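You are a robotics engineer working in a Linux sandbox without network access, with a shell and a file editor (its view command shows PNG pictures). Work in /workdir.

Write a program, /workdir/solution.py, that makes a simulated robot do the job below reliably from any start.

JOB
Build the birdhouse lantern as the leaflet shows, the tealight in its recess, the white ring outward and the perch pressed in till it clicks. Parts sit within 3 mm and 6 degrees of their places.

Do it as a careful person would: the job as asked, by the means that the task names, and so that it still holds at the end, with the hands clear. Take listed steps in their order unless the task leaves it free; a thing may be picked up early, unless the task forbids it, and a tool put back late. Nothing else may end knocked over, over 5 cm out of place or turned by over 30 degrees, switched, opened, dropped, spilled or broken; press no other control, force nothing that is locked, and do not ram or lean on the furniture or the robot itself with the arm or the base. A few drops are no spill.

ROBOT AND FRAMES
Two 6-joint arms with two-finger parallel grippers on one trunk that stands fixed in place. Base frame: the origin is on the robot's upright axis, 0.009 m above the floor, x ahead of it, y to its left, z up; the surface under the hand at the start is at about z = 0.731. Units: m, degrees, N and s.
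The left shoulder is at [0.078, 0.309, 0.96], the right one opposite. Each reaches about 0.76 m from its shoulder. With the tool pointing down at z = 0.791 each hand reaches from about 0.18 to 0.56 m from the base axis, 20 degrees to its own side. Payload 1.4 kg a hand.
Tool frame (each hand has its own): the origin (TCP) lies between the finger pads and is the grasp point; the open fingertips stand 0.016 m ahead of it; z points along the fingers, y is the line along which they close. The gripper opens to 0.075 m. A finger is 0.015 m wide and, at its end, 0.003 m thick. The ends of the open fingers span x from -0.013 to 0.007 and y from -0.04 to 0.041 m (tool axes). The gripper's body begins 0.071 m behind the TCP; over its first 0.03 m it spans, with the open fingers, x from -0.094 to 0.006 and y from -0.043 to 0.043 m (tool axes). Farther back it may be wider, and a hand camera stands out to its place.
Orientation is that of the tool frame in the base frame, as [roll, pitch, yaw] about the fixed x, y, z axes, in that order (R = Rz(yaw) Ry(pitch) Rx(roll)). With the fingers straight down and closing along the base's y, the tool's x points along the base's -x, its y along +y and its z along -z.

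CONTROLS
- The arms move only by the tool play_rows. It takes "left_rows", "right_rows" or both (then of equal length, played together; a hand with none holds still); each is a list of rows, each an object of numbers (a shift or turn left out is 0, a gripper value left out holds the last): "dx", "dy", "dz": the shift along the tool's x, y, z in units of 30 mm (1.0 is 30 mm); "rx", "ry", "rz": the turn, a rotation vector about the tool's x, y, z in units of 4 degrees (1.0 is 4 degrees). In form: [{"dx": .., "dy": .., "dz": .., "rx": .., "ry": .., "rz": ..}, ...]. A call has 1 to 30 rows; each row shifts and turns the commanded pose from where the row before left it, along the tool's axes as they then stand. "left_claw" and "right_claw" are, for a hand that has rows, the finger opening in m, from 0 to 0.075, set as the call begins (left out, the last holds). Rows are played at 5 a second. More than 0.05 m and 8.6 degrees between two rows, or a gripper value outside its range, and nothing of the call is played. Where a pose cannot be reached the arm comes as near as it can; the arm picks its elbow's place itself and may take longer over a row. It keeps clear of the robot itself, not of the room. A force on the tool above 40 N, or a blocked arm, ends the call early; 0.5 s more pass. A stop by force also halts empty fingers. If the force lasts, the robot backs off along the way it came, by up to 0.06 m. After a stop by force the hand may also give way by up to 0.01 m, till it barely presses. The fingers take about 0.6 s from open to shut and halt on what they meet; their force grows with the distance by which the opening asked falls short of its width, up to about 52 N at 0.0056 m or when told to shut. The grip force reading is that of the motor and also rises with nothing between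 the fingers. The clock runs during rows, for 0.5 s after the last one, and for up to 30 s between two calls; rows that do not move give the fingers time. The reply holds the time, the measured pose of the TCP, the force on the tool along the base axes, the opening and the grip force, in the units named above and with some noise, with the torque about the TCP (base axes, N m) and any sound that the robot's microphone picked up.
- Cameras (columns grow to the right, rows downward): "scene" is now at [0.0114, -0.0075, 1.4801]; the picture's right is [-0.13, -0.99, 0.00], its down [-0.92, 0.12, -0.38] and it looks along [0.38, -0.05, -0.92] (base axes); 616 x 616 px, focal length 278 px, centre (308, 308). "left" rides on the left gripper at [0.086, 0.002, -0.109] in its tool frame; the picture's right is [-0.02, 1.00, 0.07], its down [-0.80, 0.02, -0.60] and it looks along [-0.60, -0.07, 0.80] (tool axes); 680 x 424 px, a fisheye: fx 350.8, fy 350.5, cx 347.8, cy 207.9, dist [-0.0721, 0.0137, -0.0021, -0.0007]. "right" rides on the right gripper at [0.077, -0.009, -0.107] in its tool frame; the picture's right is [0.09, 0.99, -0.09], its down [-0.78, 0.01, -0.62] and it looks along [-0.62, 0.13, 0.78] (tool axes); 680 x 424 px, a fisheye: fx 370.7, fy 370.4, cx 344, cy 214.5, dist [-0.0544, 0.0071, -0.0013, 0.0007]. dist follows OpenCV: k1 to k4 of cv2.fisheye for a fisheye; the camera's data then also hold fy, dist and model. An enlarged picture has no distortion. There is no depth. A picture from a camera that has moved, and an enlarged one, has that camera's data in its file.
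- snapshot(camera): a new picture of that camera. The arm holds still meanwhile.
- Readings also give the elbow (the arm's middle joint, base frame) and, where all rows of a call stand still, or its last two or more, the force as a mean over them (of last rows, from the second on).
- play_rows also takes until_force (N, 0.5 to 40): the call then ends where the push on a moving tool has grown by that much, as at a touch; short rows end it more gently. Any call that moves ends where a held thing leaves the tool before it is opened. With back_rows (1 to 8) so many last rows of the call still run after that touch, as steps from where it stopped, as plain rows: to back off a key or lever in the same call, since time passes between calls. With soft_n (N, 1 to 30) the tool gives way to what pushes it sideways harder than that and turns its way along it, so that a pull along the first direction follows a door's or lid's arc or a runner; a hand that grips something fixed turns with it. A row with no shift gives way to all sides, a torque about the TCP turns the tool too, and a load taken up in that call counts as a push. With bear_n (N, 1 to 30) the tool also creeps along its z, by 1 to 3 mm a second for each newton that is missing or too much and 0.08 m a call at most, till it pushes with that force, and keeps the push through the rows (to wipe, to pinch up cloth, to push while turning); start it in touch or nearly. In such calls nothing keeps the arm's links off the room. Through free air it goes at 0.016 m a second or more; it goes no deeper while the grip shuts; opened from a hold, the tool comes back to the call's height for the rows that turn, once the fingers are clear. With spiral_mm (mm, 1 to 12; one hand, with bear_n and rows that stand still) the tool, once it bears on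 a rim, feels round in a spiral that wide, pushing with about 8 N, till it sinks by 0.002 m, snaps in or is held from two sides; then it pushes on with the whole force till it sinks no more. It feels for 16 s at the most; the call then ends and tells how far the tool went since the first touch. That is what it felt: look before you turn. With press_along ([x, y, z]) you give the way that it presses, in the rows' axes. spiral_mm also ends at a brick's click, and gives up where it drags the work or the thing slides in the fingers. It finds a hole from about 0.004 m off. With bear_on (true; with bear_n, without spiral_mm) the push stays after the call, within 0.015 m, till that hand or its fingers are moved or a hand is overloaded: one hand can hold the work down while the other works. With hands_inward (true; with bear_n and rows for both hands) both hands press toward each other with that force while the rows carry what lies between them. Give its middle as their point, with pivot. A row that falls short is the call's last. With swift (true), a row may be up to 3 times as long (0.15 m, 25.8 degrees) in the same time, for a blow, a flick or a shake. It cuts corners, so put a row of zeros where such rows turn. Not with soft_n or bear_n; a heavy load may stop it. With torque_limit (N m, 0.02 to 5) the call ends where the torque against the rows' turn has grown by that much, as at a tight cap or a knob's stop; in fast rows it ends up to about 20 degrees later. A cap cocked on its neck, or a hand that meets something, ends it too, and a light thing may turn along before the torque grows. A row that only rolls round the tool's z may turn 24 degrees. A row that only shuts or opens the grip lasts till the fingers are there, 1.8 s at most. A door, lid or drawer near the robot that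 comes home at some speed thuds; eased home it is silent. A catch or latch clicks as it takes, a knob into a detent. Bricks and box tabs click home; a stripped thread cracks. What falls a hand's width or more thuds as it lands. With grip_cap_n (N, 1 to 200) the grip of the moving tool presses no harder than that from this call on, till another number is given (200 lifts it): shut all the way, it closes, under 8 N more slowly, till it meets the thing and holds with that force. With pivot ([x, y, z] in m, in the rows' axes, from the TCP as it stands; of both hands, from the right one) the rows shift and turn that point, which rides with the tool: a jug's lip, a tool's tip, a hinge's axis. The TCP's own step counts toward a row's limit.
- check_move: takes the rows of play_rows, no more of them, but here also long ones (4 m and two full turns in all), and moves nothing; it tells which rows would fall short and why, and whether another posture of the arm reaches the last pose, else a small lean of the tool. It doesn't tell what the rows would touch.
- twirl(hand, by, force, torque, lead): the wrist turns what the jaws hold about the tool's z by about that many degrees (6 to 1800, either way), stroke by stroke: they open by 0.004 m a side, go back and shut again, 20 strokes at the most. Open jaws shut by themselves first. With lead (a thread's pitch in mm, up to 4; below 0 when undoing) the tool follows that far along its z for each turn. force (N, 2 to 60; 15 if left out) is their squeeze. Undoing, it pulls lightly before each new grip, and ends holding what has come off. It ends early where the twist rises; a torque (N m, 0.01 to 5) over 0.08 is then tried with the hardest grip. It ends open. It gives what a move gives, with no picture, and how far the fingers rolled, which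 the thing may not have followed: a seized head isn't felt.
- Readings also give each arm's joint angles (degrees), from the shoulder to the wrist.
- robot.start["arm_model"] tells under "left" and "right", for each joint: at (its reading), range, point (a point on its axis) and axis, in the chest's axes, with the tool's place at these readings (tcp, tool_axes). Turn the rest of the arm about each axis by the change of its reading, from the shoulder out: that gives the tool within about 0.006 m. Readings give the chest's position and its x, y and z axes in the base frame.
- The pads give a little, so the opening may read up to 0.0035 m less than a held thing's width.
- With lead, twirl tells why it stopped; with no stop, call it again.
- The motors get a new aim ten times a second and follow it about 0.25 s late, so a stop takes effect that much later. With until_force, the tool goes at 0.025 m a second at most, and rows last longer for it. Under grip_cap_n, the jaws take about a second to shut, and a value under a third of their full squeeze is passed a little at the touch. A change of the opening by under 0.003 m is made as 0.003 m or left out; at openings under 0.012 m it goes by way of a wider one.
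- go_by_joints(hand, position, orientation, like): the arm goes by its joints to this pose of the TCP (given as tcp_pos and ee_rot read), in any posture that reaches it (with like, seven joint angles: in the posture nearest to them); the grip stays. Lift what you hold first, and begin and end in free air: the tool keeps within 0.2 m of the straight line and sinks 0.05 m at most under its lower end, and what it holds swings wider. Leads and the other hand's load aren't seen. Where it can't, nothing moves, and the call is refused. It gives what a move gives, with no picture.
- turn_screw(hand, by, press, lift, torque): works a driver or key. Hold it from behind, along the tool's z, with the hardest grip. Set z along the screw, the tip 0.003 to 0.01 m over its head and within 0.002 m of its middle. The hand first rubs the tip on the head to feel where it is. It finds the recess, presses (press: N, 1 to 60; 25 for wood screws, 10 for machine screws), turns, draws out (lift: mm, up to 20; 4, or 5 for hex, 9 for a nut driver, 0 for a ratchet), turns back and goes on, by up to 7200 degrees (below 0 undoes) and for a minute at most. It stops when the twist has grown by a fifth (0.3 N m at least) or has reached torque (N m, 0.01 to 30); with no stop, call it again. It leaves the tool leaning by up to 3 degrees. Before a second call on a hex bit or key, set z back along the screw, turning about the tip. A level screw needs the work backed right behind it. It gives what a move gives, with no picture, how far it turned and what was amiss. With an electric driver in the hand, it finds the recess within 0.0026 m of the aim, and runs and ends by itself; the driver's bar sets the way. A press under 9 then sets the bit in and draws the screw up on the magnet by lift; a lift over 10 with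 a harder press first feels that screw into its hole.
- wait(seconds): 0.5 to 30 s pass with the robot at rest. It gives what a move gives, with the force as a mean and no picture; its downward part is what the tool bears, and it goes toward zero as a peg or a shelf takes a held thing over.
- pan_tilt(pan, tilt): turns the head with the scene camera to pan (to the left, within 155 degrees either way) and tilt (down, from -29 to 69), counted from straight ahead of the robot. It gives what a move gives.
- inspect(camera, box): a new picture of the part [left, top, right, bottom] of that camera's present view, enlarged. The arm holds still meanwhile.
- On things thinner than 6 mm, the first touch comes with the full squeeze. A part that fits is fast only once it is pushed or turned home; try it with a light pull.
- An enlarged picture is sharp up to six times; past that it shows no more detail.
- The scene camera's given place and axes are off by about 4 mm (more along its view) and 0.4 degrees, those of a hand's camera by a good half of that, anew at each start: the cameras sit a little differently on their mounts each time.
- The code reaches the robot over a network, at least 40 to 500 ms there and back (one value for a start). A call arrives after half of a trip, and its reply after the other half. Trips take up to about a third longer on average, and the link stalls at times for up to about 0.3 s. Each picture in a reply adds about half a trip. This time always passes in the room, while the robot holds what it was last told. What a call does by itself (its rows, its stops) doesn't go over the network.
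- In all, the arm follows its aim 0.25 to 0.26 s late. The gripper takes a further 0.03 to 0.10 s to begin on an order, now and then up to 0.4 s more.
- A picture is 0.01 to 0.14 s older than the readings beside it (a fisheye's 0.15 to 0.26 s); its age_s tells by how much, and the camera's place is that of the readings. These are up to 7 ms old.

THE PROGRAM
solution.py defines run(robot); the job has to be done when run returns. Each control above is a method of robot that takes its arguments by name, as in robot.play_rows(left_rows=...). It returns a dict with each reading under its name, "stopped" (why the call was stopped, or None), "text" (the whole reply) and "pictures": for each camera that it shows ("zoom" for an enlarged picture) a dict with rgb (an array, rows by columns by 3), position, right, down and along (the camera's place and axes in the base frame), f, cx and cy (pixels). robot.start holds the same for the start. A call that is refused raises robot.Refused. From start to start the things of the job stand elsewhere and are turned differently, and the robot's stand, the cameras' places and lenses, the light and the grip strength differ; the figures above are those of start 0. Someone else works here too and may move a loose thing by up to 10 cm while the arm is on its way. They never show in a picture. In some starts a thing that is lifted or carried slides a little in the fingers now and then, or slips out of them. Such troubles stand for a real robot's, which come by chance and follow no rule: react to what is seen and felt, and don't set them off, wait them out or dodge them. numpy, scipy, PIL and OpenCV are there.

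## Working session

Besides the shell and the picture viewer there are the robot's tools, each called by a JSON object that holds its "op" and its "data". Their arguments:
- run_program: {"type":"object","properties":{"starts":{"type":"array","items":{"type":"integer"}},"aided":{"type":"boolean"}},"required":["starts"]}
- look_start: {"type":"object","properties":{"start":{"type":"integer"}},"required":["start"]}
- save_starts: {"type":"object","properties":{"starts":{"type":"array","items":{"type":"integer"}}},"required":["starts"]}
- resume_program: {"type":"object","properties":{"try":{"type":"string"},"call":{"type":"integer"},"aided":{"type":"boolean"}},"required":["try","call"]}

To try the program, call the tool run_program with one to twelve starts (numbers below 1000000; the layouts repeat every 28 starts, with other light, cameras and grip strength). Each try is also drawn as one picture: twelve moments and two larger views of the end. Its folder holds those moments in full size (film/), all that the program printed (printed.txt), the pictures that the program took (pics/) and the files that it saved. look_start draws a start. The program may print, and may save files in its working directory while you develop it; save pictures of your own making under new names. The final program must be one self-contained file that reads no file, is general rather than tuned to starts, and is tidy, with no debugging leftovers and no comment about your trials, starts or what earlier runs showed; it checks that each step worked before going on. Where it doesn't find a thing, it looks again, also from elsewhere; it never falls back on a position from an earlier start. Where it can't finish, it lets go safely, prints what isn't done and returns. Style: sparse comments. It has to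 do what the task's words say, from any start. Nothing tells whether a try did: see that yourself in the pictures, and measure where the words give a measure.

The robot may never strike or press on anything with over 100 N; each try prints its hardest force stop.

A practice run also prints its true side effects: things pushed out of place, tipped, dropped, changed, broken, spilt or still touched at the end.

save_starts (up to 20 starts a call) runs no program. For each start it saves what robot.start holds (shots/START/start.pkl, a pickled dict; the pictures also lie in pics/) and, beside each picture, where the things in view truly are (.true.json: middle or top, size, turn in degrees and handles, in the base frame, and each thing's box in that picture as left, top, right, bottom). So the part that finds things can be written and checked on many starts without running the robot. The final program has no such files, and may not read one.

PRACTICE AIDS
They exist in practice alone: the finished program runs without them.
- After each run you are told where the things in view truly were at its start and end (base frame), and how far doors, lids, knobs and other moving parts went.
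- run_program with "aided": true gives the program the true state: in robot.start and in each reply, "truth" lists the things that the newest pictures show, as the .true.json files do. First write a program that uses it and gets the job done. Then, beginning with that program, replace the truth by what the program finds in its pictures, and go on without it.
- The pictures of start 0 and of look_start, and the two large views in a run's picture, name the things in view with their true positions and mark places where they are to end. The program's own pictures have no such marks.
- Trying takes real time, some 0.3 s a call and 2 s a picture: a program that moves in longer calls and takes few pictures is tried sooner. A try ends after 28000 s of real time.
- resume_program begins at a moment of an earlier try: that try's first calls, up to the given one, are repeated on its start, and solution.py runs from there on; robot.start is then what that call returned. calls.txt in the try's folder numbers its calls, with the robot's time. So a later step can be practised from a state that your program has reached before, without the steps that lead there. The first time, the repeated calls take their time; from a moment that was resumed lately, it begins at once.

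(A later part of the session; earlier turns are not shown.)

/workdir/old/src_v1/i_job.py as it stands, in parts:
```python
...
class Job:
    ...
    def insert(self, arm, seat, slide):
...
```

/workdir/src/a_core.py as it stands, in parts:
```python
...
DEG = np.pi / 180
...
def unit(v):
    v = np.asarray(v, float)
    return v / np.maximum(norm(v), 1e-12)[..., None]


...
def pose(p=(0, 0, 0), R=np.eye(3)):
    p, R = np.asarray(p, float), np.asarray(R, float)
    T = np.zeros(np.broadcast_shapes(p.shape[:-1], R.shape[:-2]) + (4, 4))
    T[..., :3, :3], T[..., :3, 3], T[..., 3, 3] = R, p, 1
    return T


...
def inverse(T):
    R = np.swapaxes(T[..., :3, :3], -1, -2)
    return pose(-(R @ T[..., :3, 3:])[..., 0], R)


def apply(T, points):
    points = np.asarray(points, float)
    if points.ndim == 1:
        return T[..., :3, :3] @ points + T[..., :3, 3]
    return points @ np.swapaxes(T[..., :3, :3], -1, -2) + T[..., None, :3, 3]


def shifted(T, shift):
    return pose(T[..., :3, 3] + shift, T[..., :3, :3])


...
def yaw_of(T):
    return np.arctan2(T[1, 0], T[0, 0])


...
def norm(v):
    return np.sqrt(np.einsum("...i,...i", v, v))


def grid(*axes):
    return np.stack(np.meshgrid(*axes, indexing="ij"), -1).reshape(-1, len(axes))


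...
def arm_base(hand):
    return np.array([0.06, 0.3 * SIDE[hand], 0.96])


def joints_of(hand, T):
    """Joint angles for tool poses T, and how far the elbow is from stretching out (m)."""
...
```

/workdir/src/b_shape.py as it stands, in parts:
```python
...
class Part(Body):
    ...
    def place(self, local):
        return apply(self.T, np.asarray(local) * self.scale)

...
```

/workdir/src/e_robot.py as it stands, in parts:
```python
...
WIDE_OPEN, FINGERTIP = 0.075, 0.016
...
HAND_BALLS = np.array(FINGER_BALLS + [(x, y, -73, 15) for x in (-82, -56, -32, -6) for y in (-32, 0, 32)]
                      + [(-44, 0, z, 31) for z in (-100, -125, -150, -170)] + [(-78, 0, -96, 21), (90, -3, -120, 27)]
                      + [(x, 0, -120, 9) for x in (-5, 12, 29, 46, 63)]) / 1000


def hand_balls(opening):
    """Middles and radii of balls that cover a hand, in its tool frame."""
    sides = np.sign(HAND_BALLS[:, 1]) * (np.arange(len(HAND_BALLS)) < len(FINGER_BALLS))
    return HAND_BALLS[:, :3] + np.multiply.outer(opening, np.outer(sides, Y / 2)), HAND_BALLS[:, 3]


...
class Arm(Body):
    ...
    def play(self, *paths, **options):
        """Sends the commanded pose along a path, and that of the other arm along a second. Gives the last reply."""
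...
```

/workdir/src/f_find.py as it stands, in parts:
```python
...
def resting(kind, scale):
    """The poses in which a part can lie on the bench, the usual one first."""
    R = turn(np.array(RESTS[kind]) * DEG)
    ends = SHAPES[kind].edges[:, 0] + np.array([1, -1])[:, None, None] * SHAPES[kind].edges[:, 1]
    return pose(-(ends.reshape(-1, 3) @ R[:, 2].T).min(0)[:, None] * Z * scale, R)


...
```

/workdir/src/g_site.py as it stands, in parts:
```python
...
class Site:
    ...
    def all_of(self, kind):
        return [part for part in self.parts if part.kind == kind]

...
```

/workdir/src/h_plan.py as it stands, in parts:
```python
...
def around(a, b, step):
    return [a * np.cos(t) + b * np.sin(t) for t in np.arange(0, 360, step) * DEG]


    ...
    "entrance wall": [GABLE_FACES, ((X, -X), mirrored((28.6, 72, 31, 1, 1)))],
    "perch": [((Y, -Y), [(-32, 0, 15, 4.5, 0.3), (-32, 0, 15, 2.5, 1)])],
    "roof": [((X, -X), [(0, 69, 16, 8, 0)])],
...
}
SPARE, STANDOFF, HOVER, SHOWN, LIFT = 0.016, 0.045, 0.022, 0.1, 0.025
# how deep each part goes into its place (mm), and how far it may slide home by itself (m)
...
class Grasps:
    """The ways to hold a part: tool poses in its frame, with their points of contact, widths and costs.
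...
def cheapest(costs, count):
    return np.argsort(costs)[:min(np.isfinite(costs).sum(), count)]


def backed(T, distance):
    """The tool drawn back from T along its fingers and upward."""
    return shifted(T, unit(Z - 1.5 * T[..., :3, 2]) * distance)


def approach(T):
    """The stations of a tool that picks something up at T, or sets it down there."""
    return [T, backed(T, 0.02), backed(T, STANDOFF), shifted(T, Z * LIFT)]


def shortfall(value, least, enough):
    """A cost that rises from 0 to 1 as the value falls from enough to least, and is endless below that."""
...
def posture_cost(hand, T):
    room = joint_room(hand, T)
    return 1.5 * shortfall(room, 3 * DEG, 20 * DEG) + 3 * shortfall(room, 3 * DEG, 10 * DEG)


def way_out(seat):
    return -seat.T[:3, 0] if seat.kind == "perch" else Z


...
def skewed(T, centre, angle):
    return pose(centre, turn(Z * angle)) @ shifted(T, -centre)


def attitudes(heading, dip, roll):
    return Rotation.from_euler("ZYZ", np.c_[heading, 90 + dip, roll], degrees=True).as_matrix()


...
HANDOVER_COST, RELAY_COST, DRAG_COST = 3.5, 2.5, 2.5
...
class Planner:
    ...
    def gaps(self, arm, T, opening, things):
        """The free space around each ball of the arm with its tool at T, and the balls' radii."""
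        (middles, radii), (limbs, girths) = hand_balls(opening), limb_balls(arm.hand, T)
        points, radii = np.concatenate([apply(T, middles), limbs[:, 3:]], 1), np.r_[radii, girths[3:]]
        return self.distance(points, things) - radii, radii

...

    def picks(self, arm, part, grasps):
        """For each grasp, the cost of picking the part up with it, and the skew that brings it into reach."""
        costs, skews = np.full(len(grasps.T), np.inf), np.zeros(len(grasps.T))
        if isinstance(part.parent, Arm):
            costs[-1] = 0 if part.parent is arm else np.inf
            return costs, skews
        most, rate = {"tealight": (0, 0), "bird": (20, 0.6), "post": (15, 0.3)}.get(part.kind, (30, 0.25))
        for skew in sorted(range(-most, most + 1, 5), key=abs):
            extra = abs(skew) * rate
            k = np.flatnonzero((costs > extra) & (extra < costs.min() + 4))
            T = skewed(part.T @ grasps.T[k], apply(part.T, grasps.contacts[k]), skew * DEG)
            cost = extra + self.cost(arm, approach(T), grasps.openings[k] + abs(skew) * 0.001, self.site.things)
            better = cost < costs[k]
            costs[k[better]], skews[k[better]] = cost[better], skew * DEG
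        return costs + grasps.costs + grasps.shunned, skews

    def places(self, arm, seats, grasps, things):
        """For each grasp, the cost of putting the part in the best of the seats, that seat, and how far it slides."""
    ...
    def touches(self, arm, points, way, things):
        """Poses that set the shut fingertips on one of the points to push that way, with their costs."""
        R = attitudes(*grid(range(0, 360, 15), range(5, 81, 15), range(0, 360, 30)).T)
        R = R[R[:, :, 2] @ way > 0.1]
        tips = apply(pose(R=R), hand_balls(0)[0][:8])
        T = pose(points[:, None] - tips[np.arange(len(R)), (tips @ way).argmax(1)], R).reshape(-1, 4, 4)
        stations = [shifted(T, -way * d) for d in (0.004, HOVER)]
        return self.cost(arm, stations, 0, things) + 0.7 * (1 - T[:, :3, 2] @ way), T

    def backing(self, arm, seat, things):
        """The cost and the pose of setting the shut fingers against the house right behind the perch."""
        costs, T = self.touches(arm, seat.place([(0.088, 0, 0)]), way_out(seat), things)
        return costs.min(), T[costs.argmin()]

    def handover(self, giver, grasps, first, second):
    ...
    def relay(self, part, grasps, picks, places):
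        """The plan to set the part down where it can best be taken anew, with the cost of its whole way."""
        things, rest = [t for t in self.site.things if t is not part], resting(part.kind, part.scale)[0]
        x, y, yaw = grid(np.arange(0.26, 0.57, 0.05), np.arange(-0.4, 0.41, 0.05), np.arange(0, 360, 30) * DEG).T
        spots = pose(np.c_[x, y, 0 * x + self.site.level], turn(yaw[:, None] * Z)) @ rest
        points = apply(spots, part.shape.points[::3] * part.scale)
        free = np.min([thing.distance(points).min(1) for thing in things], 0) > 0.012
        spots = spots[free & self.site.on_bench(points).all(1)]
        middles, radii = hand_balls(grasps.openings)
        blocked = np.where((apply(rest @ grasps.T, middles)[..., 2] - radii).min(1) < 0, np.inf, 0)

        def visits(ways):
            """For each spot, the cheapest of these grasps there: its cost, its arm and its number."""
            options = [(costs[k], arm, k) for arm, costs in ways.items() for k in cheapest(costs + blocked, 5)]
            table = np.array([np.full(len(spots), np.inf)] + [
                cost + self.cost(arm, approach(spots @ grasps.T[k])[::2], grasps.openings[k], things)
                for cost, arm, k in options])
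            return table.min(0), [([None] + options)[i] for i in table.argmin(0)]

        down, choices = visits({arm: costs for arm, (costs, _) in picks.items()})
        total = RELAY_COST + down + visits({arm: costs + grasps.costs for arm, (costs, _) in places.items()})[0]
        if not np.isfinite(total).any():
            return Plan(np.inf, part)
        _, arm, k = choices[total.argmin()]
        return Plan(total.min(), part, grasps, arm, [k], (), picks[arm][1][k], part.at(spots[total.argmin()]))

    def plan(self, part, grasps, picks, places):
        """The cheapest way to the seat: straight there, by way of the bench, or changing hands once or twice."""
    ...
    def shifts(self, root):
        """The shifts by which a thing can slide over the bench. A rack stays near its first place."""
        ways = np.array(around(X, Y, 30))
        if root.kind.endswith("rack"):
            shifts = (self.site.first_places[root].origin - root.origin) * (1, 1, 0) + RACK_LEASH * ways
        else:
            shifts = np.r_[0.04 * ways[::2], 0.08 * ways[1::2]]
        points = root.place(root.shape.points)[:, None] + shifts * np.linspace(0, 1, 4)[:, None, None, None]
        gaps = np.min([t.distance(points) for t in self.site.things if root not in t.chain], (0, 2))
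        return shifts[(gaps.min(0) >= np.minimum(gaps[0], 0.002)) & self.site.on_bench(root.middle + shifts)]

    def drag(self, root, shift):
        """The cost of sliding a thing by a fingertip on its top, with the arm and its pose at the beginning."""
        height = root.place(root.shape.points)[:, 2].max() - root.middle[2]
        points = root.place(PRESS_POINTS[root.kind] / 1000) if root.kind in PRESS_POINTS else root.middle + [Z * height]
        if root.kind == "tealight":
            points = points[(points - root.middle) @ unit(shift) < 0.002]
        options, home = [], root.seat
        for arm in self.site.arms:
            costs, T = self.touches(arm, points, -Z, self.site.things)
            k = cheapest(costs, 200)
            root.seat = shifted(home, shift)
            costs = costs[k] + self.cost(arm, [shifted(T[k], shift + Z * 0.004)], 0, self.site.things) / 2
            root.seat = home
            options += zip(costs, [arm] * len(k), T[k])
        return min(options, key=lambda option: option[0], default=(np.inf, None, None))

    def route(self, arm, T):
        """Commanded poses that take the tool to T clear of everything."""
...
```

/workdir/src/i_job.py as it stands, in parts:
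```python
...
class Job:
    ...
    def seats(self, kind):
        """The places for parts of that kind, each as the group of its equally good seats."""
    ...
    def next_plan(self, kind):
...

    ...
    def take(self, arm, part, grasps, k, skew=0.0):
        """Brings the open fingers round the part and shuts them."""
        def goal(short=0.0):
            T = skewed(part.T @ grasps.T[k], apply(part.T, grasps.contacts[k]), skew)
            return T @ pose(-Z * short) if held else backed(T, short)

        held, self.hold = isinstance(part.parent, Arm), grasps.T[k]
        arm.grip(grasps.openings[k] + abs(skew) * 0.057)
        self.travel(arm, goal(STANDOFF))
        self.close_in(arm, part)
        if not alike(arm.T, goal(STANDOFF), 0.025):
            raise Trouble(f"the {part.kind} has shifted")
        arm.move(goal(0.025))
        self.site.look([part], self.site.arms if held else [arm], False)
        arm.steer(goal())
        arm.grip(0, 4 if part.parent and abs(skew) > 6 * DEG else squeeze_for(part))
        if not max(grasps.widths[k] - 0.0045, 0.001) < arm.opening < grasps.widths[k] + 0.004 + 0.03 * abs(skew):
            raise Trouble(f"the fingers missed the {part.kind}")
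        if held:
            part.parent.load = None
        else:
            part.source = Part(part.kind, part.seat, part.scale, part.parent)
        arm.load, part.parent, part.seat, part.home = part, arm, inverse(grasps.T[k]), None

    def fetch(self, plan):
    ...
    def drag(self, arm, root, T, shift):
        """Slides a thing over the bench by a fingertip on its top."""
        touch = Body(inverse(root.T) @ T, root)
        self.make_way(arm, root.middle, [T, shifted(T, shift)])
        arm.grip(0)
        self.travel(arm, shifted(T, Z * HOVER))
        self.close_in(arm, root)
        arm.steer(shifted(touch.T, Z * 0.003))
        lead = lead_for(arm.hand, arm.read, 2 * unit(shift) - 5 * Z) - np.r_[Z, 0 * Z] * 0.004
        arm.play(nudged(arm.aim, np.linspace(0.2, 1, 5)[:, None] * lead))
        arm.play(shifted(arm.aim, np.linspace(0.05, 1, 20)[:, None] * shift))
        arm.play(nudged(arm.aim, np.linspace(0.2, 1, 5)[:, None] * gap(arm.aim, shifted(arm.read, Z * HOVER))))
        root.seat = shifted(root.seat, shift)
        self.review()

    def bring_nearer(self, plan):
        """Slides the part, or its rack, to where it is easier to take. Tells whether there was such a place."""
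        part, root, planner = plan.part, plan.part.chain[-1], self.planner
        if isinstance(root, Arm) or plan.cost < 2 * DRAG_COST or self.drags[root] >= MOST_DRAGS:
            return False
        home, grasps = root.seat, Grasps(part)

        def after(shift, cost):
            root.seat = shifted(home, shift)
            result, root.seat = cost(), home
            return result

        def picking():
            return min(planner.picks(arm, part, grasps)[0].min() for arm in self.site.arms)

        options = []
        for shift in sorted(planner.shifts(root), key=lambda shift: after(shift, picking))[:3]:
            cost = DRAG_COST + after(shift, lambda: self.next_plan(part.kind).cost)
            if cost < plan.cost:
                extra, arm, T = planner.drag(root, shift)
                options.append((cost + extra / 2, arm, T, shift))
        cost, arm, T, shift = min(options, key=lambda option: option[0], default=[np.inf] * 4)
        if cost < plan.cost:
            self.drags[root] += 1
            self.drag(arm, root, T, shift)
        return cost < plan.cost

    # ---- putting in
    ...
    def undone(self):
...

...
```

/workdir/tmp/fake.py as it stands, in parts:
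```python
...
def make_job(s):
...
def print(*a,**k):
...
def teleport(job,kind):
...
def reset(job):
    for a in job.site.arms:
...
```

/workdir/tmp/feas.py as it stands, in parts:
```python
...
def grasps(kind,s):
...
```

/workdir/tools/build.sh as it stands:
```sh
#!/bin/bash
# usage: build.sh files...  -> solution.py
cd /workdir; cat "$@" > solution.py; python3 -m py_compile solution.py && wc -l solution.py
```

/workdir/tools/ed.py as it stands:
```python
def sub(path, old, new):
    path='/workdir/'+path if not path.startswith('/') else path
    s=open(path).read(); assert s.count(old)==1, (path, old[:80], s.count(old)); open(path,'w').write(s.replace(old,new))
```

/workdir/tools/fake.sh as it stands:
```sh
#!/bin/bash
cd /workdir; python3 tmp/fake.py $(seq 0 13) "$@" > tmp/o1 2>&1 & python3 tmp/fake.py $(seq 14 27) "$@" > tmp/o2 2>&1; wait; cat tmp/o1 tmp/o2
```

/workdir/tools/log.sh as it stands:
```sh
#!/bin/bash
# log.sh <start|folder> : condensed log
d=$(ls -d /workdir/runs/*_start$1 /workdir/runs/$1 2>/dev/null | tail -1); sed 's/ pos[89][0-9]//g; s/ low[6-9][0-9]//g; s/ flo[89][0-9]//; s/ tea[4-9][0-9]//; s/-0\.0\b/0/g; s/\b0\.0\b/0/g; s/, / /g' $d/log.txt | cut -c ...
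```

```bash
cd /workdir && cat > tmp/d2.py <<'EOF'
__name__='x'; exec(open('/workdir/tmp/fake.py').read())
for s in (11,26,22):
    job=make_job(s); reset(job); pl=job.planner
    (t,)=job.site.all_of('tealight')
    pts=t.place(PRESS_POINTS['tealight']/1000)
    for arm in job.site.arms:
        t0=time.time(); c,T=pl.touches(arm,pts,-Z,job.site.things); k=cheapest(c,5)
        print(s,arm.hand,time.time()-t0,np.isfinite(c).sum(),c[k]); 
        for i in k: print('  z',T[i,:3,2],'x',T[i,:3,0],joints_of(arm.hand,T[i])[0]/DEG)
        c,T=pl.touches(arm,pts,-Z,[t]); print('  alone',np.isfinite(c).sum(),c.min())
        c,T=pl.touches(arm,pts,-Z,job.site.parts); print('  no leaflets',np.isfinite(c).sum(),c.min())
    print([ (l.origin,yaw_of(l.T)/DEG) for l in job.site.leaflets])
EOF
python3 tmp/d2.py; python3 - <<'EOF'
import cv2
im=cv2.imread('/workdir/shots/11/pics/000_scene.png'); print(im.shape)
cv2.imwrite('/workdir/tmp/a.png',cv2.resize(im[100:420,120:500],None,fx=2.5,fy=2.5,interpolation=cv2.INTER_CUBIC))
EOF
```

```text
11 left 0.14600539207458496 5 [3.2116 4.0284 4.4651 5.4665 7.0067]
  z [ 0.8192  0.     -0.5736] x [-0.2868 -0.866  -0.4096] [-18.8803  78.7393 -43.9725 -88.2646  15.3712  71.0981]
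  z [ 0.5792 -0.5792 -0.5736] x [ 0.4096  0.8152 -0.4096] [-15.6016  80.3549 -47.9204 -83.6455 -23.7098 -77.9094]
  z [ 0.5792 -0.5792 -0.5736] x [ 0.0023  0.7048 -0.7094] [-14.1672  77.974  -46.4308 -82.3473 -24.8247 -48.8995]
  z [ 0.5792 -0.5792 -0.5736] x [ 0.0023  0.7048 -0.7094] [-13.6899  81.0514 -52.8383 -78.8764 -25.1942 -49.2328]
  z [ 0.8192  0.     -0.5736] x [0.2868 0.866  0.4096] [ -26.9218   88.0519  -55.1739  -84.735    21.7705 -103.761 ]
  alone 202 0.31127954787786044
  no leaflets 5 3.2116299403331006
11 right 0.010823249816894531 0 []
  alone 0 inf
  no leaflets 0 inf
[(array([0.8264, 0.4506, 0.732 ]), np.float64(-99.56935550187899)), (array([ 0.7029, -0.1897,  0.732 ]), np.float64(-98.00554510276339))]
26 left 0.0696563720703125 58 [0.7438 0.8128 0.8176 0.8906 0.9114]
  z [ 0.7912 -0.212  -0.5736] x [ 0.2588  0.9659 -0.    ] [-12.039   77.194  -39.1644 -92.9937  -2.4251 -91.6994]
  z [ 0.7912 -0.212  -0.5736] x [ 0.2588  0.9659 -0.    ] [-11.2179  77.7178 -40.2798 -92.3793  -3.0974 -92.1714]
  z [ 0.7912  0.212  -0.5736] x [ 0.2588 -0.9659  0.    ] [-12.1442  77.6061 -40.8486 -88.5592  21.9454 106.3872]
  z [ 0.7094 -0.4096 -0.5736] x [ 0.5    0.866 -0.   ] [  -9.0545   75.5686  -36.1935  -92.5144  -17.0275 -102.3828]
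  z [ 0.8192 -0.     -0.5736] x [-0. -1.  0.] [ -8.8397  78.0721 -41.0982 -91.6516   7.2315  95.0973]
  alone 98 0.5311277284410638
  no leaflets 58 0.7437802957032109
26 right 0.010930776596069336 0 []
  alone 0 inf
  no leaflets 0 inf
[(array([ 0.6118, -0.7485,  0.747 ]), np.float64(-96.3524012285142))]
22 left 0.1649608612060547 108 [0.3168 0.3355 0.399  0.4001 0.4329]
  z [ 0.8192 -0.     -0.5736] x [-0. -1.  0.] [  12.798    70.5421  -23.7743 -101.0876  -10.4545   82.5766]
  z [ 0.7912  0.212  -0.5736] x [-0.0529 -0.9107 -0.4096] [ 10.8665  70.4509 -28.7224 -96.6584   3.385   62.3736]
  z [ 0.7912  0.212  -0.5736] x [ 0.2588 -0.9659  0.    ] [   9.565    67.4914  -16.9255 -105.4446    4.4499   93.1237]
  z [ 0.8192 -0.     -0.5736] x [-0. -1.  0.] [  13.6207   70.2541  -23.1732 -101.3092  -11.1224   82.0876]
  z [ 0.7912  0.212  -0.5736] x [-0.0529 -0.9107 -0.4096] [ 10.0026  67.5331 -22.5347 -99.8958   4.092   62.8713]
  alone 254 0.3167915447658685
  no leaflets 203 0.3167915447658685
22 right 0.010018110275268555 0 []
  alone 0 inf
  no leaflets 0 inf
[(array([ 0.8271, -0.6015,  0.743 ]), np.float64(-81.16880208228181)), (array([0.6784, 0.1245, 0.743 ]), np.float64(-83.72927810687851))]
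(616, 616, 3)
```

View /workdir/tmp/a.png

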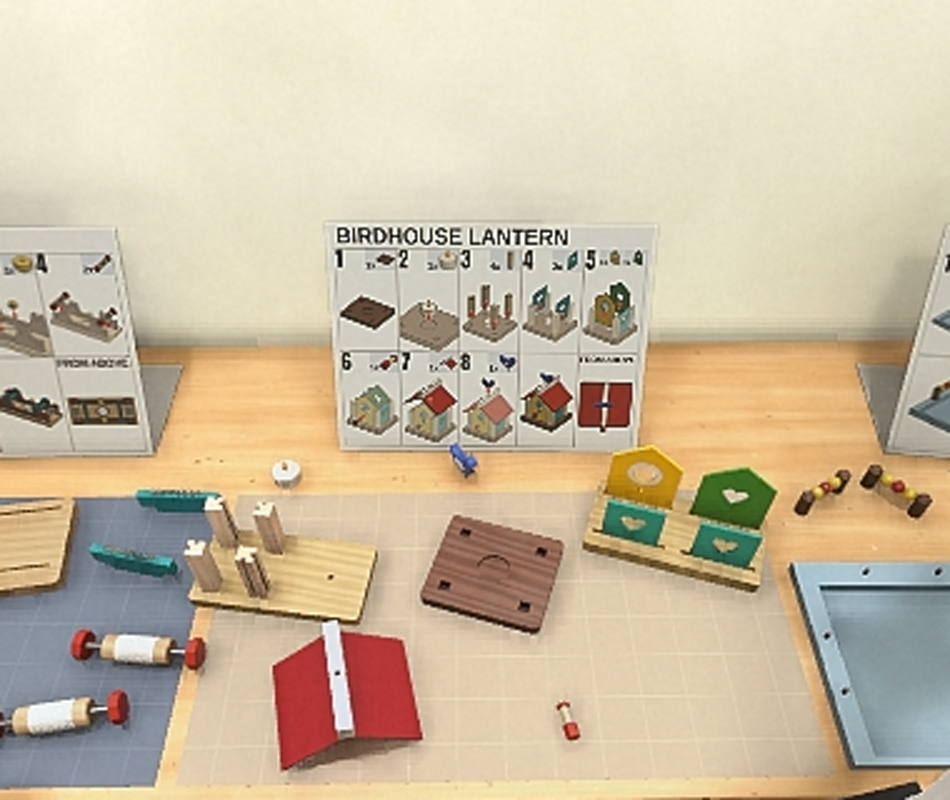

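```bash
cd /workdir && python3 - <<'EOF'
import sys; sys.path.insert(0,'tools')
from ed import sub
sub('src/h_plan.py','''        R = attitudes(*grid(range(0, 360, 15), range(5, 81, 15), range(0, 360, 30)).T)
        R = R[R[:, :, 2] @ way > 0.1]
        tips = apply(pose(R=R), hand_balls(0)[0][:8])
        T = pose(points[:, None] - tips[np.arange(len(R)), (tips @ way).argmax(1)], R).reshape(-1, 4, 4)
''','''        R = attitudes(*grid(range(0, 360, 10), range(5, 81, 10), range(0, 360, 20)).T)
        R = R[R[:, :, 2] @ way > 0.1]
        tips = apply(pose(R=R), hand_balls(0)[0][:8])
        T = pose(points[:, None] - tips[np.arange(len(R)), (tips @ way).argmax(1)], R).reshape(-1, 4, 4)
        T = np.random.default_rng(0).permutation(T[np.isfinite(posture_cost(arm.hand, T))])[:1200]
''')
sub('src/h_plan.py','''        costs, T = self.touches(arm, seat.place([(0.088, 0, 0)]), way_out(seat), things)
        return costs.min(), T[costs.argmin()]
''','''        costs, T = self.touches(arm, seat.place([(0.088, 0, 0)]), way_out(seat), things)
        return (costs.min(), T[costs.argmin()]) if len(T) else (np.inf, None)
''')
sub('src/h_plan.py','''        ways = np.array(around(X, Y, 30))
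''','''        ways = np.array(around(X, Y, 15))
''')
sub('src/h_plan.py','''np.r_[0.04 * ways[::2], 0.08 * ways[1::2]]
        points = root.place(root.shape.points)[:, None] + shifts * np.linspace(0, 1, 4)[:, None, None, None]
''','''np.concatenate([length * ways for length in np.arange(0.03, 0.19, 0.03)])
        points = root.place(root.shape.points)[:, None] + shifts * np.linspace(0, 1, 8)[:, None, None, None]
''')
sub('src/h_plan.py','''np.minimum(gaps[0], 0.002)''','''np.minimum(gaps[0], 0.004)''')
sub('src/h_plan.py','''with the arm and its pose at the beginning."""''','''with the arm and its first and last pose."""''')
sub('src/h_plan.py','''            k = cheapest(costs, 200)
            root.seat = shifted(home, shift)
            costs = costs[k] + self.cost(arm, [shifted(T[k], shift + Z * 0.004)], 0, self.site.things) / 2
            root.seat = home
            options += zip(costs, [arm] * len(k), T[k])
''','''            k = cheapest(costs, 200)
            costs, T = costs[k], T[k]
            for share in (0.3, 0.6, 1):
                root.seat = shifted(home, share * shift)
                costs += self.cost(arm, [shifted(swept(arm.hand, T, share * shift), Z * 0.004)], 0, self.site.things) / 4
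            root.seat = home
            options += zip(costs, [arm] * len(T), T)
''')
sub('src/h_plan.py','''with the arm and its first and last pose."""''','''with the arm and its first pose."""''')
sub('src/h_plan.py','''def attitudes(''','''def swept(hand, T, shift):
    """The tool T with its fingertips shifted over the bench, turned as far as the arm swings."""
    tip = apply(T, Z * FINGERTIP)
    a, b = (unit((point - arm_base(hand)) * (1, 1, 0)) for point in (tip, tip + shift))
    return shifted(skewed(T, tip, np.cross(a, b)), shift)


def attitudes(''')
sub('src/i_job.py','''        arm.play(shifted(arm.aim, np.linspace(0.05, 1, 20)[:, None] * shift))
''','''        arm.play(swept(arm.hand, arm.aim, np.linspace(0, 1, 30)[:, None] * shift))
''')
sub('src/i_job.py','''[T, shifted(T, shift)])''','''[T, swept(arm.hand, T, shift)])''')
sub('src/i_job.py','''        options = []
        for shift in sorted(planner.shifts(root), key=lambda shift: after(shift, picking))[:3]:
            cost = DRAG_COST + after(shift, lambda: self.next_plan(part.kind).cost)
            if cost < plan.cost:
                extra, arm, T = planner.drag(root, shift)
                options.append((cost + extra / 2, arm, T, shift))
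        cost, arm, T, shift = min(options, key=lambda option: option[0], default=[np.inf] * 4)
        if cost < plan.cost:
            self.drags[root] += 1
            self.drag(arm, root, T, shift)
        return cost < plan.cost
''','''        best, choice = plan.cost, None
        for shift in sorted(planner.shifts(root), key=lambda shift: after(shift, picking))[:8]:
            cost = DRAG_COST + after(shift, lambda: self.next_plan(part.kind).cost)
            if cost > best + 1:
                break
            extra, arm, T = planner.drag(root, shift)
            if cost + extra / 2 < best:
                best, choice = cost + extra / 2, (arm, root, T, shift)
        if choice:
            self.drags[root] += 1
            self.drag(*choice)
        return bool(choice)
''')
sub('src/i_job.py','''            return result

''','''            return result + 10 * norm(shift)

''')
EOF
(python3 tmp/fake.py 26 11 tea & python3 tmp/fake.py 22 17 tea; wait)
```

```text
22 DRAG(tea -57 15) t 31s
26 DRAG(tea -127 -127) te:l1.6(40,40 sl3) 32s
11 DRAG(tea -75 -129) te:r2.9(40,40 sl3) 21s
17 DRAG(tea -57 15) t 31s
```

```bash
cd /workdir && time tools/fake.sh per bir roo all
```

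```text
0 DRAG(per -7 -28) pe:r_5.6(0,0) pe:r2.6(-30,-30) ro:l0.1(30,30) bi:r>6.3(30,-10) 54s
1 <<THE PERCH IS OUT OF REACH>> ro:l0.6(0,0) bi:l0.0(10,10) 43s
2 pe:r_5.9(0,0) pe:r2.6(-10,-10) ro:l0.1(30,30) bi:r>>8.9(40,20) 30s
3 pe:l_11.5(0,0 sk5) pe:l5.5(10,10) tightr-4 ro:r0.0(20,20) tightr-5 bi:r0.1(30,30) 64s
4 pe:r_5.7(0,0) pe:r2.4(-10,-10) ro:l0.5(10,10) bi:r>6.1(30,-50) 28s
5 pe:r_6.9(10,10) pe:r3.1(-10,-10) ro:l0.0(20,20) bi:r0.0(20,20) 21s
6 pe:r2.6(-10,-10) ro:l0.1(40,40) bi:r0.1(40,40) 8s
7 pe:l_10.1(20,20) pe:r5.5(10,10) ro:l0.1(30,30) bi:l0.9(50,50) 38s
8 pe:r_5.6(0,0) pe:l2.3(-10,-10) ro:l0.6(40,40) bi:l1.5(30,30) 25s
9 pe:l_9.2(0,0) pe:r5.9(-10,-10) ro:l0.4(-20,-20) bi:l>6.3(-10,-20) 37s
10 pe:r_9.5(10,10) pe:l5.8(10,10) tightr-0 ro:l0.1(30,30) tightr-0 bi:r1.6(50,50) 28s
11 pe:r_6.4(0,0) pe:r3.1(0,0) ro:r0.1(30,30) DRAG(bir -23 -86) bi:r>>9.5(40,40) 35s
12 pe:l_8.9(-20,-20) pe:l5.2(10,10) ro:l0.0(20,20) bi:l>>9.1(20,30) 42s
13 pe:l_8.6(10,10 sk5) pe:l2.2(-10,-10) ro:l0.0(20,20) bi:l0.1(30,30) 19s
14 pe:r_6.1(0,0) pe:l2.8(-20,-20) ro:l0.0(20,20) bi:r0.8(50,50) 19s
15 pe:r_6.1(0,0) pe:r3.0(0,0) ro:l0.2(40,40) bi:l>5.2(-20,60) 30s
16 pe:r_6.1(0,0) pe:r2.7(-10,-10) ro:l0.0(10,10) tightl-1 bi:l1.0(20,20) 21s
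17 pe:r_5.4(0,0) pe:r2.2(-10,-10) ro:l0.1(40,40) bi:r4.8(10,10 sk5) 21s
18 pe:r10.5(-30,-30 sk-10) <<THE ROOF IS OUT OF REACH>> bi:l0.8(40,40) 30s
19 <<THE PERCH IS OUT OF REACH>> ro:l0.8(0,0) bi:r0.0(20,20) 52s
20 pe:l5.6(-20,-20 sk10) ro:r0.1(40,40) bi:l>6.8(40,70) 26s
21 pe:r_6.0(0,0) pe:r2.6(-10,-10) ro:l0.2(40,40) bi:r0.1(30,30) 16s
22 DRAG(per -63 -63) pe:r_6.5(0,0) pe:r3.1(-30,-30) ro:l0.0(20,20) bi:r0.1(30,30) 56s
23 pe:r_5.8(0,0) pe:r2.5(-10,-10) ro:l0.1(30,30) bi:l>7.2(10,10) 36s
24 <<THE PERCH IS OUT OF REACH>> ro:l_3.0(20,20) ro:r0.5(30,30) bi:l3.3(40,40) 27s
25 pe:r2.4(-10,-10) ro:l2.1(60,60) DRAG(bir -21 21) bi:r0.1(30,30) 35s
26 pe:r_10.7(10,10 sk-5) pe:r3.3(-10,-10) tightl-4 ro:l0.0(20,20) <<NO CLEAR WAY FOR THE LEFT HAND>> DRAG(bir -23 86) bi:r2.6(50,50) 59s
27 pe:l6.6(-10,-10 sk15) ro:l0.0(20,20) DRAG(bir -30 0) bi:l0.3(20,20) 33s
real	7m54.021s
user	15m12.930s
sys	0m9.229s
```

```bash
cd /workdir && cat > tmp/d3.py <<'EOF'
__name__='x'; exec(open('/workdir/tmp/fake.py').read())
s=int(sys.argv[1])
job=make_job(s); reset(job); pl=job.planner; job.front=int(sys.argv[2])
while job.undone()[0]!='perch': teleport(job,job.undone()[0])
(t,)=job.site.all_of('perch'); g=Grasps(t); seats=job.seats('perch')[0]; things=[x for x in job.site.things if x is not t]
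print('way',way_out(seats[0]),seats[0].origin)
bk=pl.backing; B=[]
pl.backing=lambda *a:(B.append(bk(*a)[0]),(0,None))[1]
pk=[pl.picks(a,t,g)[0] for a in job.site.arms]; ps=[pl.places(a,seats,g,things)[0] for a in job.site.arms]
rest=resting('perch',t.scale)[0]; m,r=hand_balls(g.openings); cl=(apply(rest@g.T,m)[...,2]-r)
print('backing',B)
for k in range(len(g.T)):
    T=rest@g.T[k]
    if T[2,2]<-.3 and g.costs[k]<.5: print(k,'z',T[:3,2].round(2),'x',T[:3,0].round(2),'clear %.1f %.1f'%(cl[k,r<.005].min()*1000,cl[k,r>.005].min()*1000),'pick %.1f %.1f'%(pk[0][k],pk[1][k]),'place %.1f %.1f'%(ps[0][k],ps[1][k]))
EOF
python3 tmp/d3.py 0 1; python3 tmp/d3.py 0 -1 | cut -c1-5,50-; grep -n "PLAN.*perch" runs/035*/log.txt runs/034*/log.txt
```

```text
way [-0.1736 -0.9848 -0.    ] [ 0.3028 -0.1542  0.7907]
backing [np.float64(0.32877811637972415)]
2 z [ 0.94  0.   -0.34] x [-0.34  0.   -0.94] clear -2.0 -60.9 pick inf inf place inf inf
3 z [ 0.87  0.   -0.5 ] x [-0.5   0.   -0.87] clear -2.1 -33.4 pick inf inf place inf 0.8
4 z [ 0.77  0.   -0.64] x [-0.64  0.   -0.77] clear -2.0 -5.4 pick inf inf place inf 0.2
5 z [ 0.64  0.   -0.77] x [-0.77  0.   -0.64] clear -1.6 22.1 pick inf inf place inf 0.3
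6 z [ 0.5   0.   -0.87] x [-0.87  0.   -0.5 ] clear -0.9 48.4 pick inf inf place inf inf
7 z [ 0.34  0.   -0.94] x [-0.94  0.   -0.34] clear 0.1 72.6 pick inf inf place inf inf
8 z [ 0.17  0.   -0.98] x [-0.98  0.   -0.17] clear 1.2 76.4 pick inf 5.6 place inf inf
9 z [ 0.  0. -1.] x [-1.  0. -0.] clear 2.5 77.0 pick inf 4.9 place inf inf
10 z [-0.17  0.   -0.98] x [-0.98  0.    0.17] clear 2.1 61.9 pick inf 5.3 place inf inf
11 z [-0.34  0.   -0.94] x [-0.94  0.    0.34] clear 1.8 44.6 pick inf 4.3 place inf inf
12 z [-0.5   0.   -0.87] x [-0.87  0.    0.5 ] clear 1.6 25.7 pick inf 4.1 place inf inf
13 z [-0.64  0.   -0.77] x [-0.77  0.    0.64] clear -8.5 5.8 pick inf inf place inf inf
14 z [-0.77  0.   -0.64] x [-0.64  0.    0.77] clear -25.4 -14.4 pick inf inf place inf inf
15 z [-0.87  0.   -0.5 ] x [-0.5   0.    0.87] clear -41.5 -34.5 pick inf inf place inf inf
16 z [-0.94  0.   -0.34] x [-0.34  0.    0.94] clear -56.3 -53.7 pick inf inf place inf inf
92 z [-0.94  0.   -0.34] x [ 0.34  0.   -0.94] clear -2.0 -60.9 pick inf inf place inf inf
93 z [-0.87  0.   -0.5 ] x [ 0.5   0.   -0.87] clear -2.1 -33.4 pick inf inf place inf inf
94 z [-0.77  0.   -0.64] x [ 0.64  0.   -0.77] clear -2.0 -5.4 pick inf inf place inf inf
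95 z [-0.64  0.   -0.77] x [ 0.77  0.   -0.64] clear -1.6 22.1 pick inf inf place inf inf
96 z [-0.5   0.   -0.87] x [ 0.87  0.   -0.5 ] clear -0.9 48.4 pick inf inf place inf inf
97 z [-0.34  0.   -0.94] x [ 0.94  0.   -0.34] clear 0.1 72.6 pick inf inf place inf inf
98 z [-0.17  0.   -0.98] x [ 0.98  0.   -0.17] clear 1.2 76.4 pick inf inf place inf inf
99 z [-0.  0. -1.] x [ 1.  0. -0.] clear 2.5 77.0 pick inf inf place inf inf
100 z [ 0.17  0.   -0.98] x [0.98 0.   0.17] clear 2.1 61.9 pick inf inf place inf 2.8
101 z [ 0.34  0.   -0.94] x [0.94 0.   0.34] clear 1.8 44.6 pick 6.5 inf place inf 1.7
102 z [ 0.5   0.   -0.87] x [0.87 0.   0.5 ] clear 1.6 25.7 pick inf inf place inf 1.6
103 z [ 0.64  0.   -0.77] x [0.77 0.   0.64] clear -8.5 5.8 pick inf inf place inf 0.1
104 z [ 0.77  0.   -0.64] x [0.64 0.   0.77] clear -25.4 -14.4 pick inf inf place inf 0.2
105 z [ 0.87  0.   -0.5 ] x [0.5  0.   0.87] clear -41.5 -34.5 pick inf inf place inf 0.9
106 z [ 0.94  0.   -0.34] x [0.34 0.   0.94] clear -56.3 -53.7 pick inf inf place inf inf
way [.7907]
backi
2 z [ar -2.0 -60.9 pick inf inf place inf inf
3 z [ar -2.1 -33.4 pick inf inf place inf inf
4 z [ar -2.0 -5.4 pick inf inf place inf inf
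5 z [ar -1.6 22.1 pick inf inf place inf inf
6 z [ar -0.9 48.4 pick inf inf place inf inf
7 z [ar 0.1 72.6 pick inf inf place inf inf
8 z [ar 1.2 76.4 pick inf 5.6 place inf inf
9 z [pick inf 4.9 place inf inf
10 z ear 2.1 61.9 pick inf 5.3 place inf inf
11 z ear 1.8 44.6 pick inf 4.3 place inf inf
12 z ear 1.6 25.7 pick inf 4.1 place inf inf
13 z ear -8.5 5.8 pick inf inf place inf inf
14 z ear -25.4 -14.4 pick inf inf place inf inf
15 z ear -41.5 -34.5 pick inf inf place inf inf
16 z ear -56.3 -53.7 pick inf inf place inf inf
92 z ear -2.0 -60.9 pick inf inf place inf inf
93 z ear -2.1 -33.4 pick inf inf place inf inf
94 z ear -2.0 -5.4 pick inf inf place inf inf
95 z ear -1.6 22.1 pick inf inf place inf inf
96 z ear -0.9 48.4 pick inf inf place inf inf
97 z ear 0.1 72.6 pick inf inf place inf inf
98 z ear 1.2 76.4 pick inf inf place inf inf
99 z  pick inf inf place inf 1.8
100 zr 2.1 61.9 pick inf inf place inf inf
101 zr 1.8 44.6 pick 6.5 inf place inf inf
102 zr 1.6 25.7 pick inf inf place inf inf
103 zr -8.5 5.8 pick inf inf place inf inf
104 zr -25.4 -14.4 pick inf inf place inf inf
105 zr -41.5 -34.5 pick inf inf place inf inf
106 zr -56.3 -53.7 pick inf inf place inf inf
runs/035_start0/log.txt:143:PLAN c402 t721 cpu89 perch 15.2 right [[-10.0, 0.0, 0.0], [-34.0, 0.0, 0.0]] pitch -20 10 skew 0 slide 0 [ 0. -2.]
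runs/035_start0/log.txt:148:PLAN c421 t748 cpu96 perch 14.5 right [[-34.0, 0.0, 0.0], [-10.0, 0.0, 0.0], [-34.0, 0.0, 0.0]] pitch 10 50 skew -5 slide 0 [ 0. -2.]
runs/035_start1/log.txt:138:PLAN c389 t691 cpu72 perch 5.2 left [[-34.0, 0.0, 0.0]] pitch 0 0 skew 0 slide 0 [ 0. -2.]
runs/035_start1/log.txt:147:PLAN c419 t735 cpu76 perch 4.5 left [[-34.0, 0.0, 0.0]] pitch 22 0 skew 0 slide 0 [ 0. -2.]
runs/035_start1/log.txt:151:PLAN c436 t772 cpu80 perch 4.5 left [[-34.0, 0.0, 0.0]] pitch 22 0 skew 0 slide 0 [ 0. -2.]
runs/035_start1/log.txt:155:PLAN c453 t809 cpu83 perch 4.5 left [[-34.0, 0.0, 0.0]] pitch 22 0 skew 0 slide 0 [ 0. -2.]
runs/035_start1/log.txt:159:PLAN c471 t847 cpu86 perch 4.4 left [[-34.0, -0.0, 1.0]] pitch 22 0 skew 0 slide 0 [ 0. -2.]
runs/035_start1/log.txt:163:PLAN c489 t885 cpu90 perch 4.4 left [[-34.0, 1.0, 0.0]] pitch 22 0 skew 0 slide 0 [ 0. -2.]
runs/035_start1/log.txt:167:PLAN c507 t924 cpu93 perch 4.5 left [[-34.0, 1.0, 0.0]] pitch 22 0 skew 0 slide 0 [ 0. -2.]
runs/035_start14/log.txt:182:PLAN c511 t989 cpu85 perch 3.8 right [[-31.0, 0.0, 0.0]] pitch 0 0 skew 0 slide 0 [ 0. -2.]
runs/035_start14/log.txt:195:PLAN c555 t1066 cpu91 perch 4.2 right [[-30.0, -0.0, 1.0]] pitch 22 -1 skew 0 slide 0 [ 0. -2.]
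runs/035_start14/log.txt:206:PLAN c595 t1157 cpu96 perch 4.4 right [[-30.0, -1.0, 2.0]] pitch 22 -1 skew 0 slide 0 [ 0. -2.]
runs/035_start14/log.txt:214:PLAN c627 t1238 cpu101 perch 4.6 right [[-30.0, 0.0, 2.0]] pitch 22 0 skew 0 slide 0 [ 0. -2.]
runs/035_start27/log.txt:181:PLAN c498 t863 cpu88 perch 5.3 left [[-33.0, 0.0, 0.0]] pitch -10 -10 skew 15 slide 0 [ 0. -2.]
runs/035_start27/log.txt:206:PLAN c579 t1010 cpu97 perch 0.7 left [[-34.0, 0.0, -2.0]] pitch 22 -9 skew 0 slide 0 [ 0. -2.]
runs/035_start27/log.txt:220:PLAN c622 t1095 cpu103 perch 0.7 left [[-34.0, 0.0, -2.0]] pitch 22 -10 skew 0 slide 0 [ 0. -2.]
runs/035_start4/log.txt:208:PLAN c590 t1232 cpu96 perch 11.2 right [[-30.0, 0.0, 0.0], [-8.0, 0.0, 0.0], [-30.0, 0.0, 0.0]] pitch 20 -20 skew 0 slide 0 [ 0. -2.]
runs/035_start8/log.txt:292:PLAN c828 t1540 cpu107 perch 7.1 right [[-9.0, 0.0, 0.0], [-31.0, 0.0, 0.0]] pitch -10 -10 skew 0 slide 0 [ 0. -2.]
runs/035_start8/log.txt:297:PLAN c847 t1567 cpu111 perch 7.1 right [[-9.0, 0.0, 0.0], [-31.0, 0.0, 0.0]] pitch -10 -10 skew 0 slide 0 [ 0. -2.]
runs/035_start8/log.txt:302:PLAN c867 t1598 cpu115 perch 7.1 right [[-9.0, 0.0, 0.0], [-31.0, 0.0, 0.0]] pitch -10 -10 skew 0 slide 0 [ 0. -2.]
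runs/035_start8/log.txt:307:PLAN c883 t1625 cpu119 perch 7.0 right [[-31.0, 0.0, 0.0]] pitch 0 0 skew -5 slide 0 [ 0. -2.]
runs/035_start8/log.txt:314:PLAN c906 t1667 cpu123 perch 14.5 right [[-31.0, -1.0, 1.0], [-9.0, 0.0, 0.0], [-31.0, 0.0, 0.0]] pitch 22 0 skew 0 slide 0 [ 0. -2.]
runs/035_start8/log.txt:324:PLAN c946 t1752 cpu128 perch 14.5 right [[-30.0, 0.0, -2.0], [-9.0, 0.0, 0.0], [-31.0, 0.0, 0.0]] pitch 22 0 skew 0 slide 0 [ 0. -2.]
runs/034_start19/log.txt:1:PLAN c388 t4 cpu4 perch 9.2 right [[-9.0, 0.0, 0.0], [-31.0, 0.0, 0.0]] pitch -10 40 skew 0 slide 0 [ 0. -2.]
```

```bash
cd /workdir && python3 - <<'EOF'
import sys; sys.path.insert(0,'tools')
from ed import sub
sub('src/h_plan.py','''def approach(T):
    """The stations of a tool that picks something up at T, or sets it down there."""
    return [T, backed(T, 0.02), backed(T, STANDOFF), shifted(T, Z * LIFT)]


''','')
sub('src/h_plan.py','''    def picks(self, arm, part, grasps):''','''    def floored(self, T):
        """The tool at T, raised a little if its fingertips would meet the bench."""
        height = apply(T, FINGERTIPS)[..., 2].min(-1) - self.site.level
        return shifted(T, np.clip(0.0014 - height, 0, MOST_RAISE)[..., None] * Z)

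    def approach(self, T):
        """The stations of a tool that picks something up at T, or sets it down there."""
        return [self.floored(T), backed(T, 0.02), backed(T, STANDOFF), shifted(T, Z * LIFT)]

    def picks(self, arm, part, grasps):''')
sub('src/h_plan.py','self.cost(arm, approach(T),','self.cost(arm, self.approach(T),')
sub('src/h_plan.py','self.cost(arm, approach(spots','self.cost(arm, self.approach(spots')
sub('src/h_plan.py','radii).min(1) < 0, np.inf, 0)','radii).min(1) < -MOST_RAISE, np.inf, 0)')
sub('src/h_plan.py','hand_balls(0)[0][:8])','FINGERTIPS)')
sub('src/h_plan.py','SHOWN, LIFT = 0.016, 0.045, 0.022, 0.1, 0.025','SHOWN, LIFT, MOST_RAISE = 0.016, 0.045, 0.022, 0.1, 0.025, 0.0032')
sub('src/h_plan.py','[(-32, 0, 15, 4.5, 0.3), (-32, 0, 15, 2.5, 1)]','[(-32, 0, 15, 5, 0)]')
sub('src/e_robot.py','''63)]) / 1000
''','''63)]) / 1000
FINGERTIPS = HAND_BALLS[:8, :3]
''')
sub('src/i_job.py','''            T = skewed(part.T @ grasps.T[k], apply(part.T, grasps.contacts[k]), skew)
''','''            T = skewed(self.planner.floored(part.T @ self.hold), apply(part.T, grasps.contacts[k]), skew)
''')
sub('src/i_job.py','''        arm.load, part.parent, part.seat, part.home = part, arm, inverse(grasps.T[k]), None
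''','''        seat = inverse(self.planner.floored(part.T @ self.hold)) @ part.T
        arm.load, part.parent, part.seat, part.home = part, arm, seat, None
''')
EOF
time tools/fake.sh per all
```

```text
0 DRAG(per -7 -28) pe:r_4.2(0,0) pe:r1.3(40,40) 33s
1 pe:l_4.6(0,0) pe:r1.6(40,40) 9s
2 pe:r_6.3(30,30) pe:l2.6(40,40) 14s
3 <<THE PERCH IS OUT OF REACH>> 26s
4 pe:r1.1(40,40) 6s
5 pe:r_6.4(30,30) pe:r3.0(-10,-10) 15s
6 pe:r2.4(-10,-10) 6s
7 pe:l_8.6(30,30) pe:r5.1(10,10) 22s
8 pe:l2.3(40,40) 6s
9 pe:r1.3(40,40) 4s
10 pe:r_8.9(30,30) pe:l5.4(10,10) tightr-0 18s
11 pe:r_6.3(0,0) pe:l3.0(40,40) 12s
12 pe:r_8.3(30,30) pe:l4.8(10,10) 15s
13 DRAG(per 84 84) pe:l1.3(40,40) 16s
14 pe:r_5.8(0,0) pe:l2.6(-20,-20) 15s
15 pe:l2.2(40,40) 4s
16 pe:r_4.9(0,0) pe:l1.6(40,40) 6s
17 pe:r_4.1(0,0) pe:r1.0(40,40) 8s
18 pe:r1.2(40,40) 5s
19 pe:r1.6(40,40) 6s
20 pe:r1.8(40,40) 5s
21 pe:r_4.7(0,0) pe:l1.3(40,40) 5s
22 DRAG(per 28 -7) pe:r_5.1(20,20) pe:r1.2(40,40) 42s
23 pe:l1.8(40,40) 5s
24 pe:r4.4(40,40 sk-5) 5s
25 pe:r2.2(-10,-10) 7s
26 pe:r_9.7(30,30 sk-5) pe:r3.1(-10,-10) tightl-4 25s
27 pe:l6.4(-10,-10 sk15) 17s
real	3m23.003s
user	5m50.119s
sys	0m5.390s
```

```bash
cd /workdir && tools/build.sh src/*.py exp/hook.py && cat tools/sum.sh tools/part.sh
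```

```text
2247 solution.py
#!/bin/bash
# sum.sh <start|folder>... : only plans, setbacks, stops
for s in "$@"; do d=$(ls -d /workdir/runs/*_start$s /workdir/runs/$s 2>/dev/null | tail -1); echo "== $(basename $d)"
python3 - $d/log.txt <<'PY'
import sys,re
out=[];L=0;reach=0
for l in open(sys.argv[1]):
    l=l.rstrip()
    if m:=re.match(r' L(\d+)',l): L=int(m[1])
    elif m:=re.match(r'PLAN c(\d+) t\d+ cpu\d+ (...).*? ([\d.]+) (l|r)\w+ (\[\[.*\]\]) pitch (\S+) (\S+) skew (\S+) slide (\S+)',l):
        out.append('|L%d %s%s %s%s%s'%(L+1,m[2],m[3],m[4],'>'*m[5].count('], ['),' sk'+m[8] if m[8]!='0' else ''))
    elif 'out of reach :' in l:
        j=re.search(r'joint (\d)',l); t='J'+(j[1] if j else '?')
        if out[-1]!=t: out.append(t)
    elif l.startswith('  !'):
        t=re.sub(r'stopped in row \d+ \(\w+ hand\): the force on the tool changed by.*got','',l).strip()
        if len(t)>7: out.append(t[:90])
    elif l.startswith(('   miss','   press','  grip','  view','front')): pass
    else: out.append(('@L%d '%L if l.startswith(('Setback','TROUBLE')) else '')+l.strip()[:110])
print(' '.join(out))
PY
done
#!/bin/bash
# part.sh start from to
/workdir/tools/log.sh $1 | awk -v a=$2 -v b=$3 '/^ L[0-9]/{n=substr($1,2)+0} n>=a&&n<=b' | sed 's/stopped in row \([0-9]*\) (\(.\)[a-z]* hand): the force on the tool changed.*/touch r\1/' | awk '/^   miss/{sub(/^ +miss/," M"); printf "%s",$0; next} {printf "\n%s",$0}' | sed 's/ | /|/g'; echo
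```

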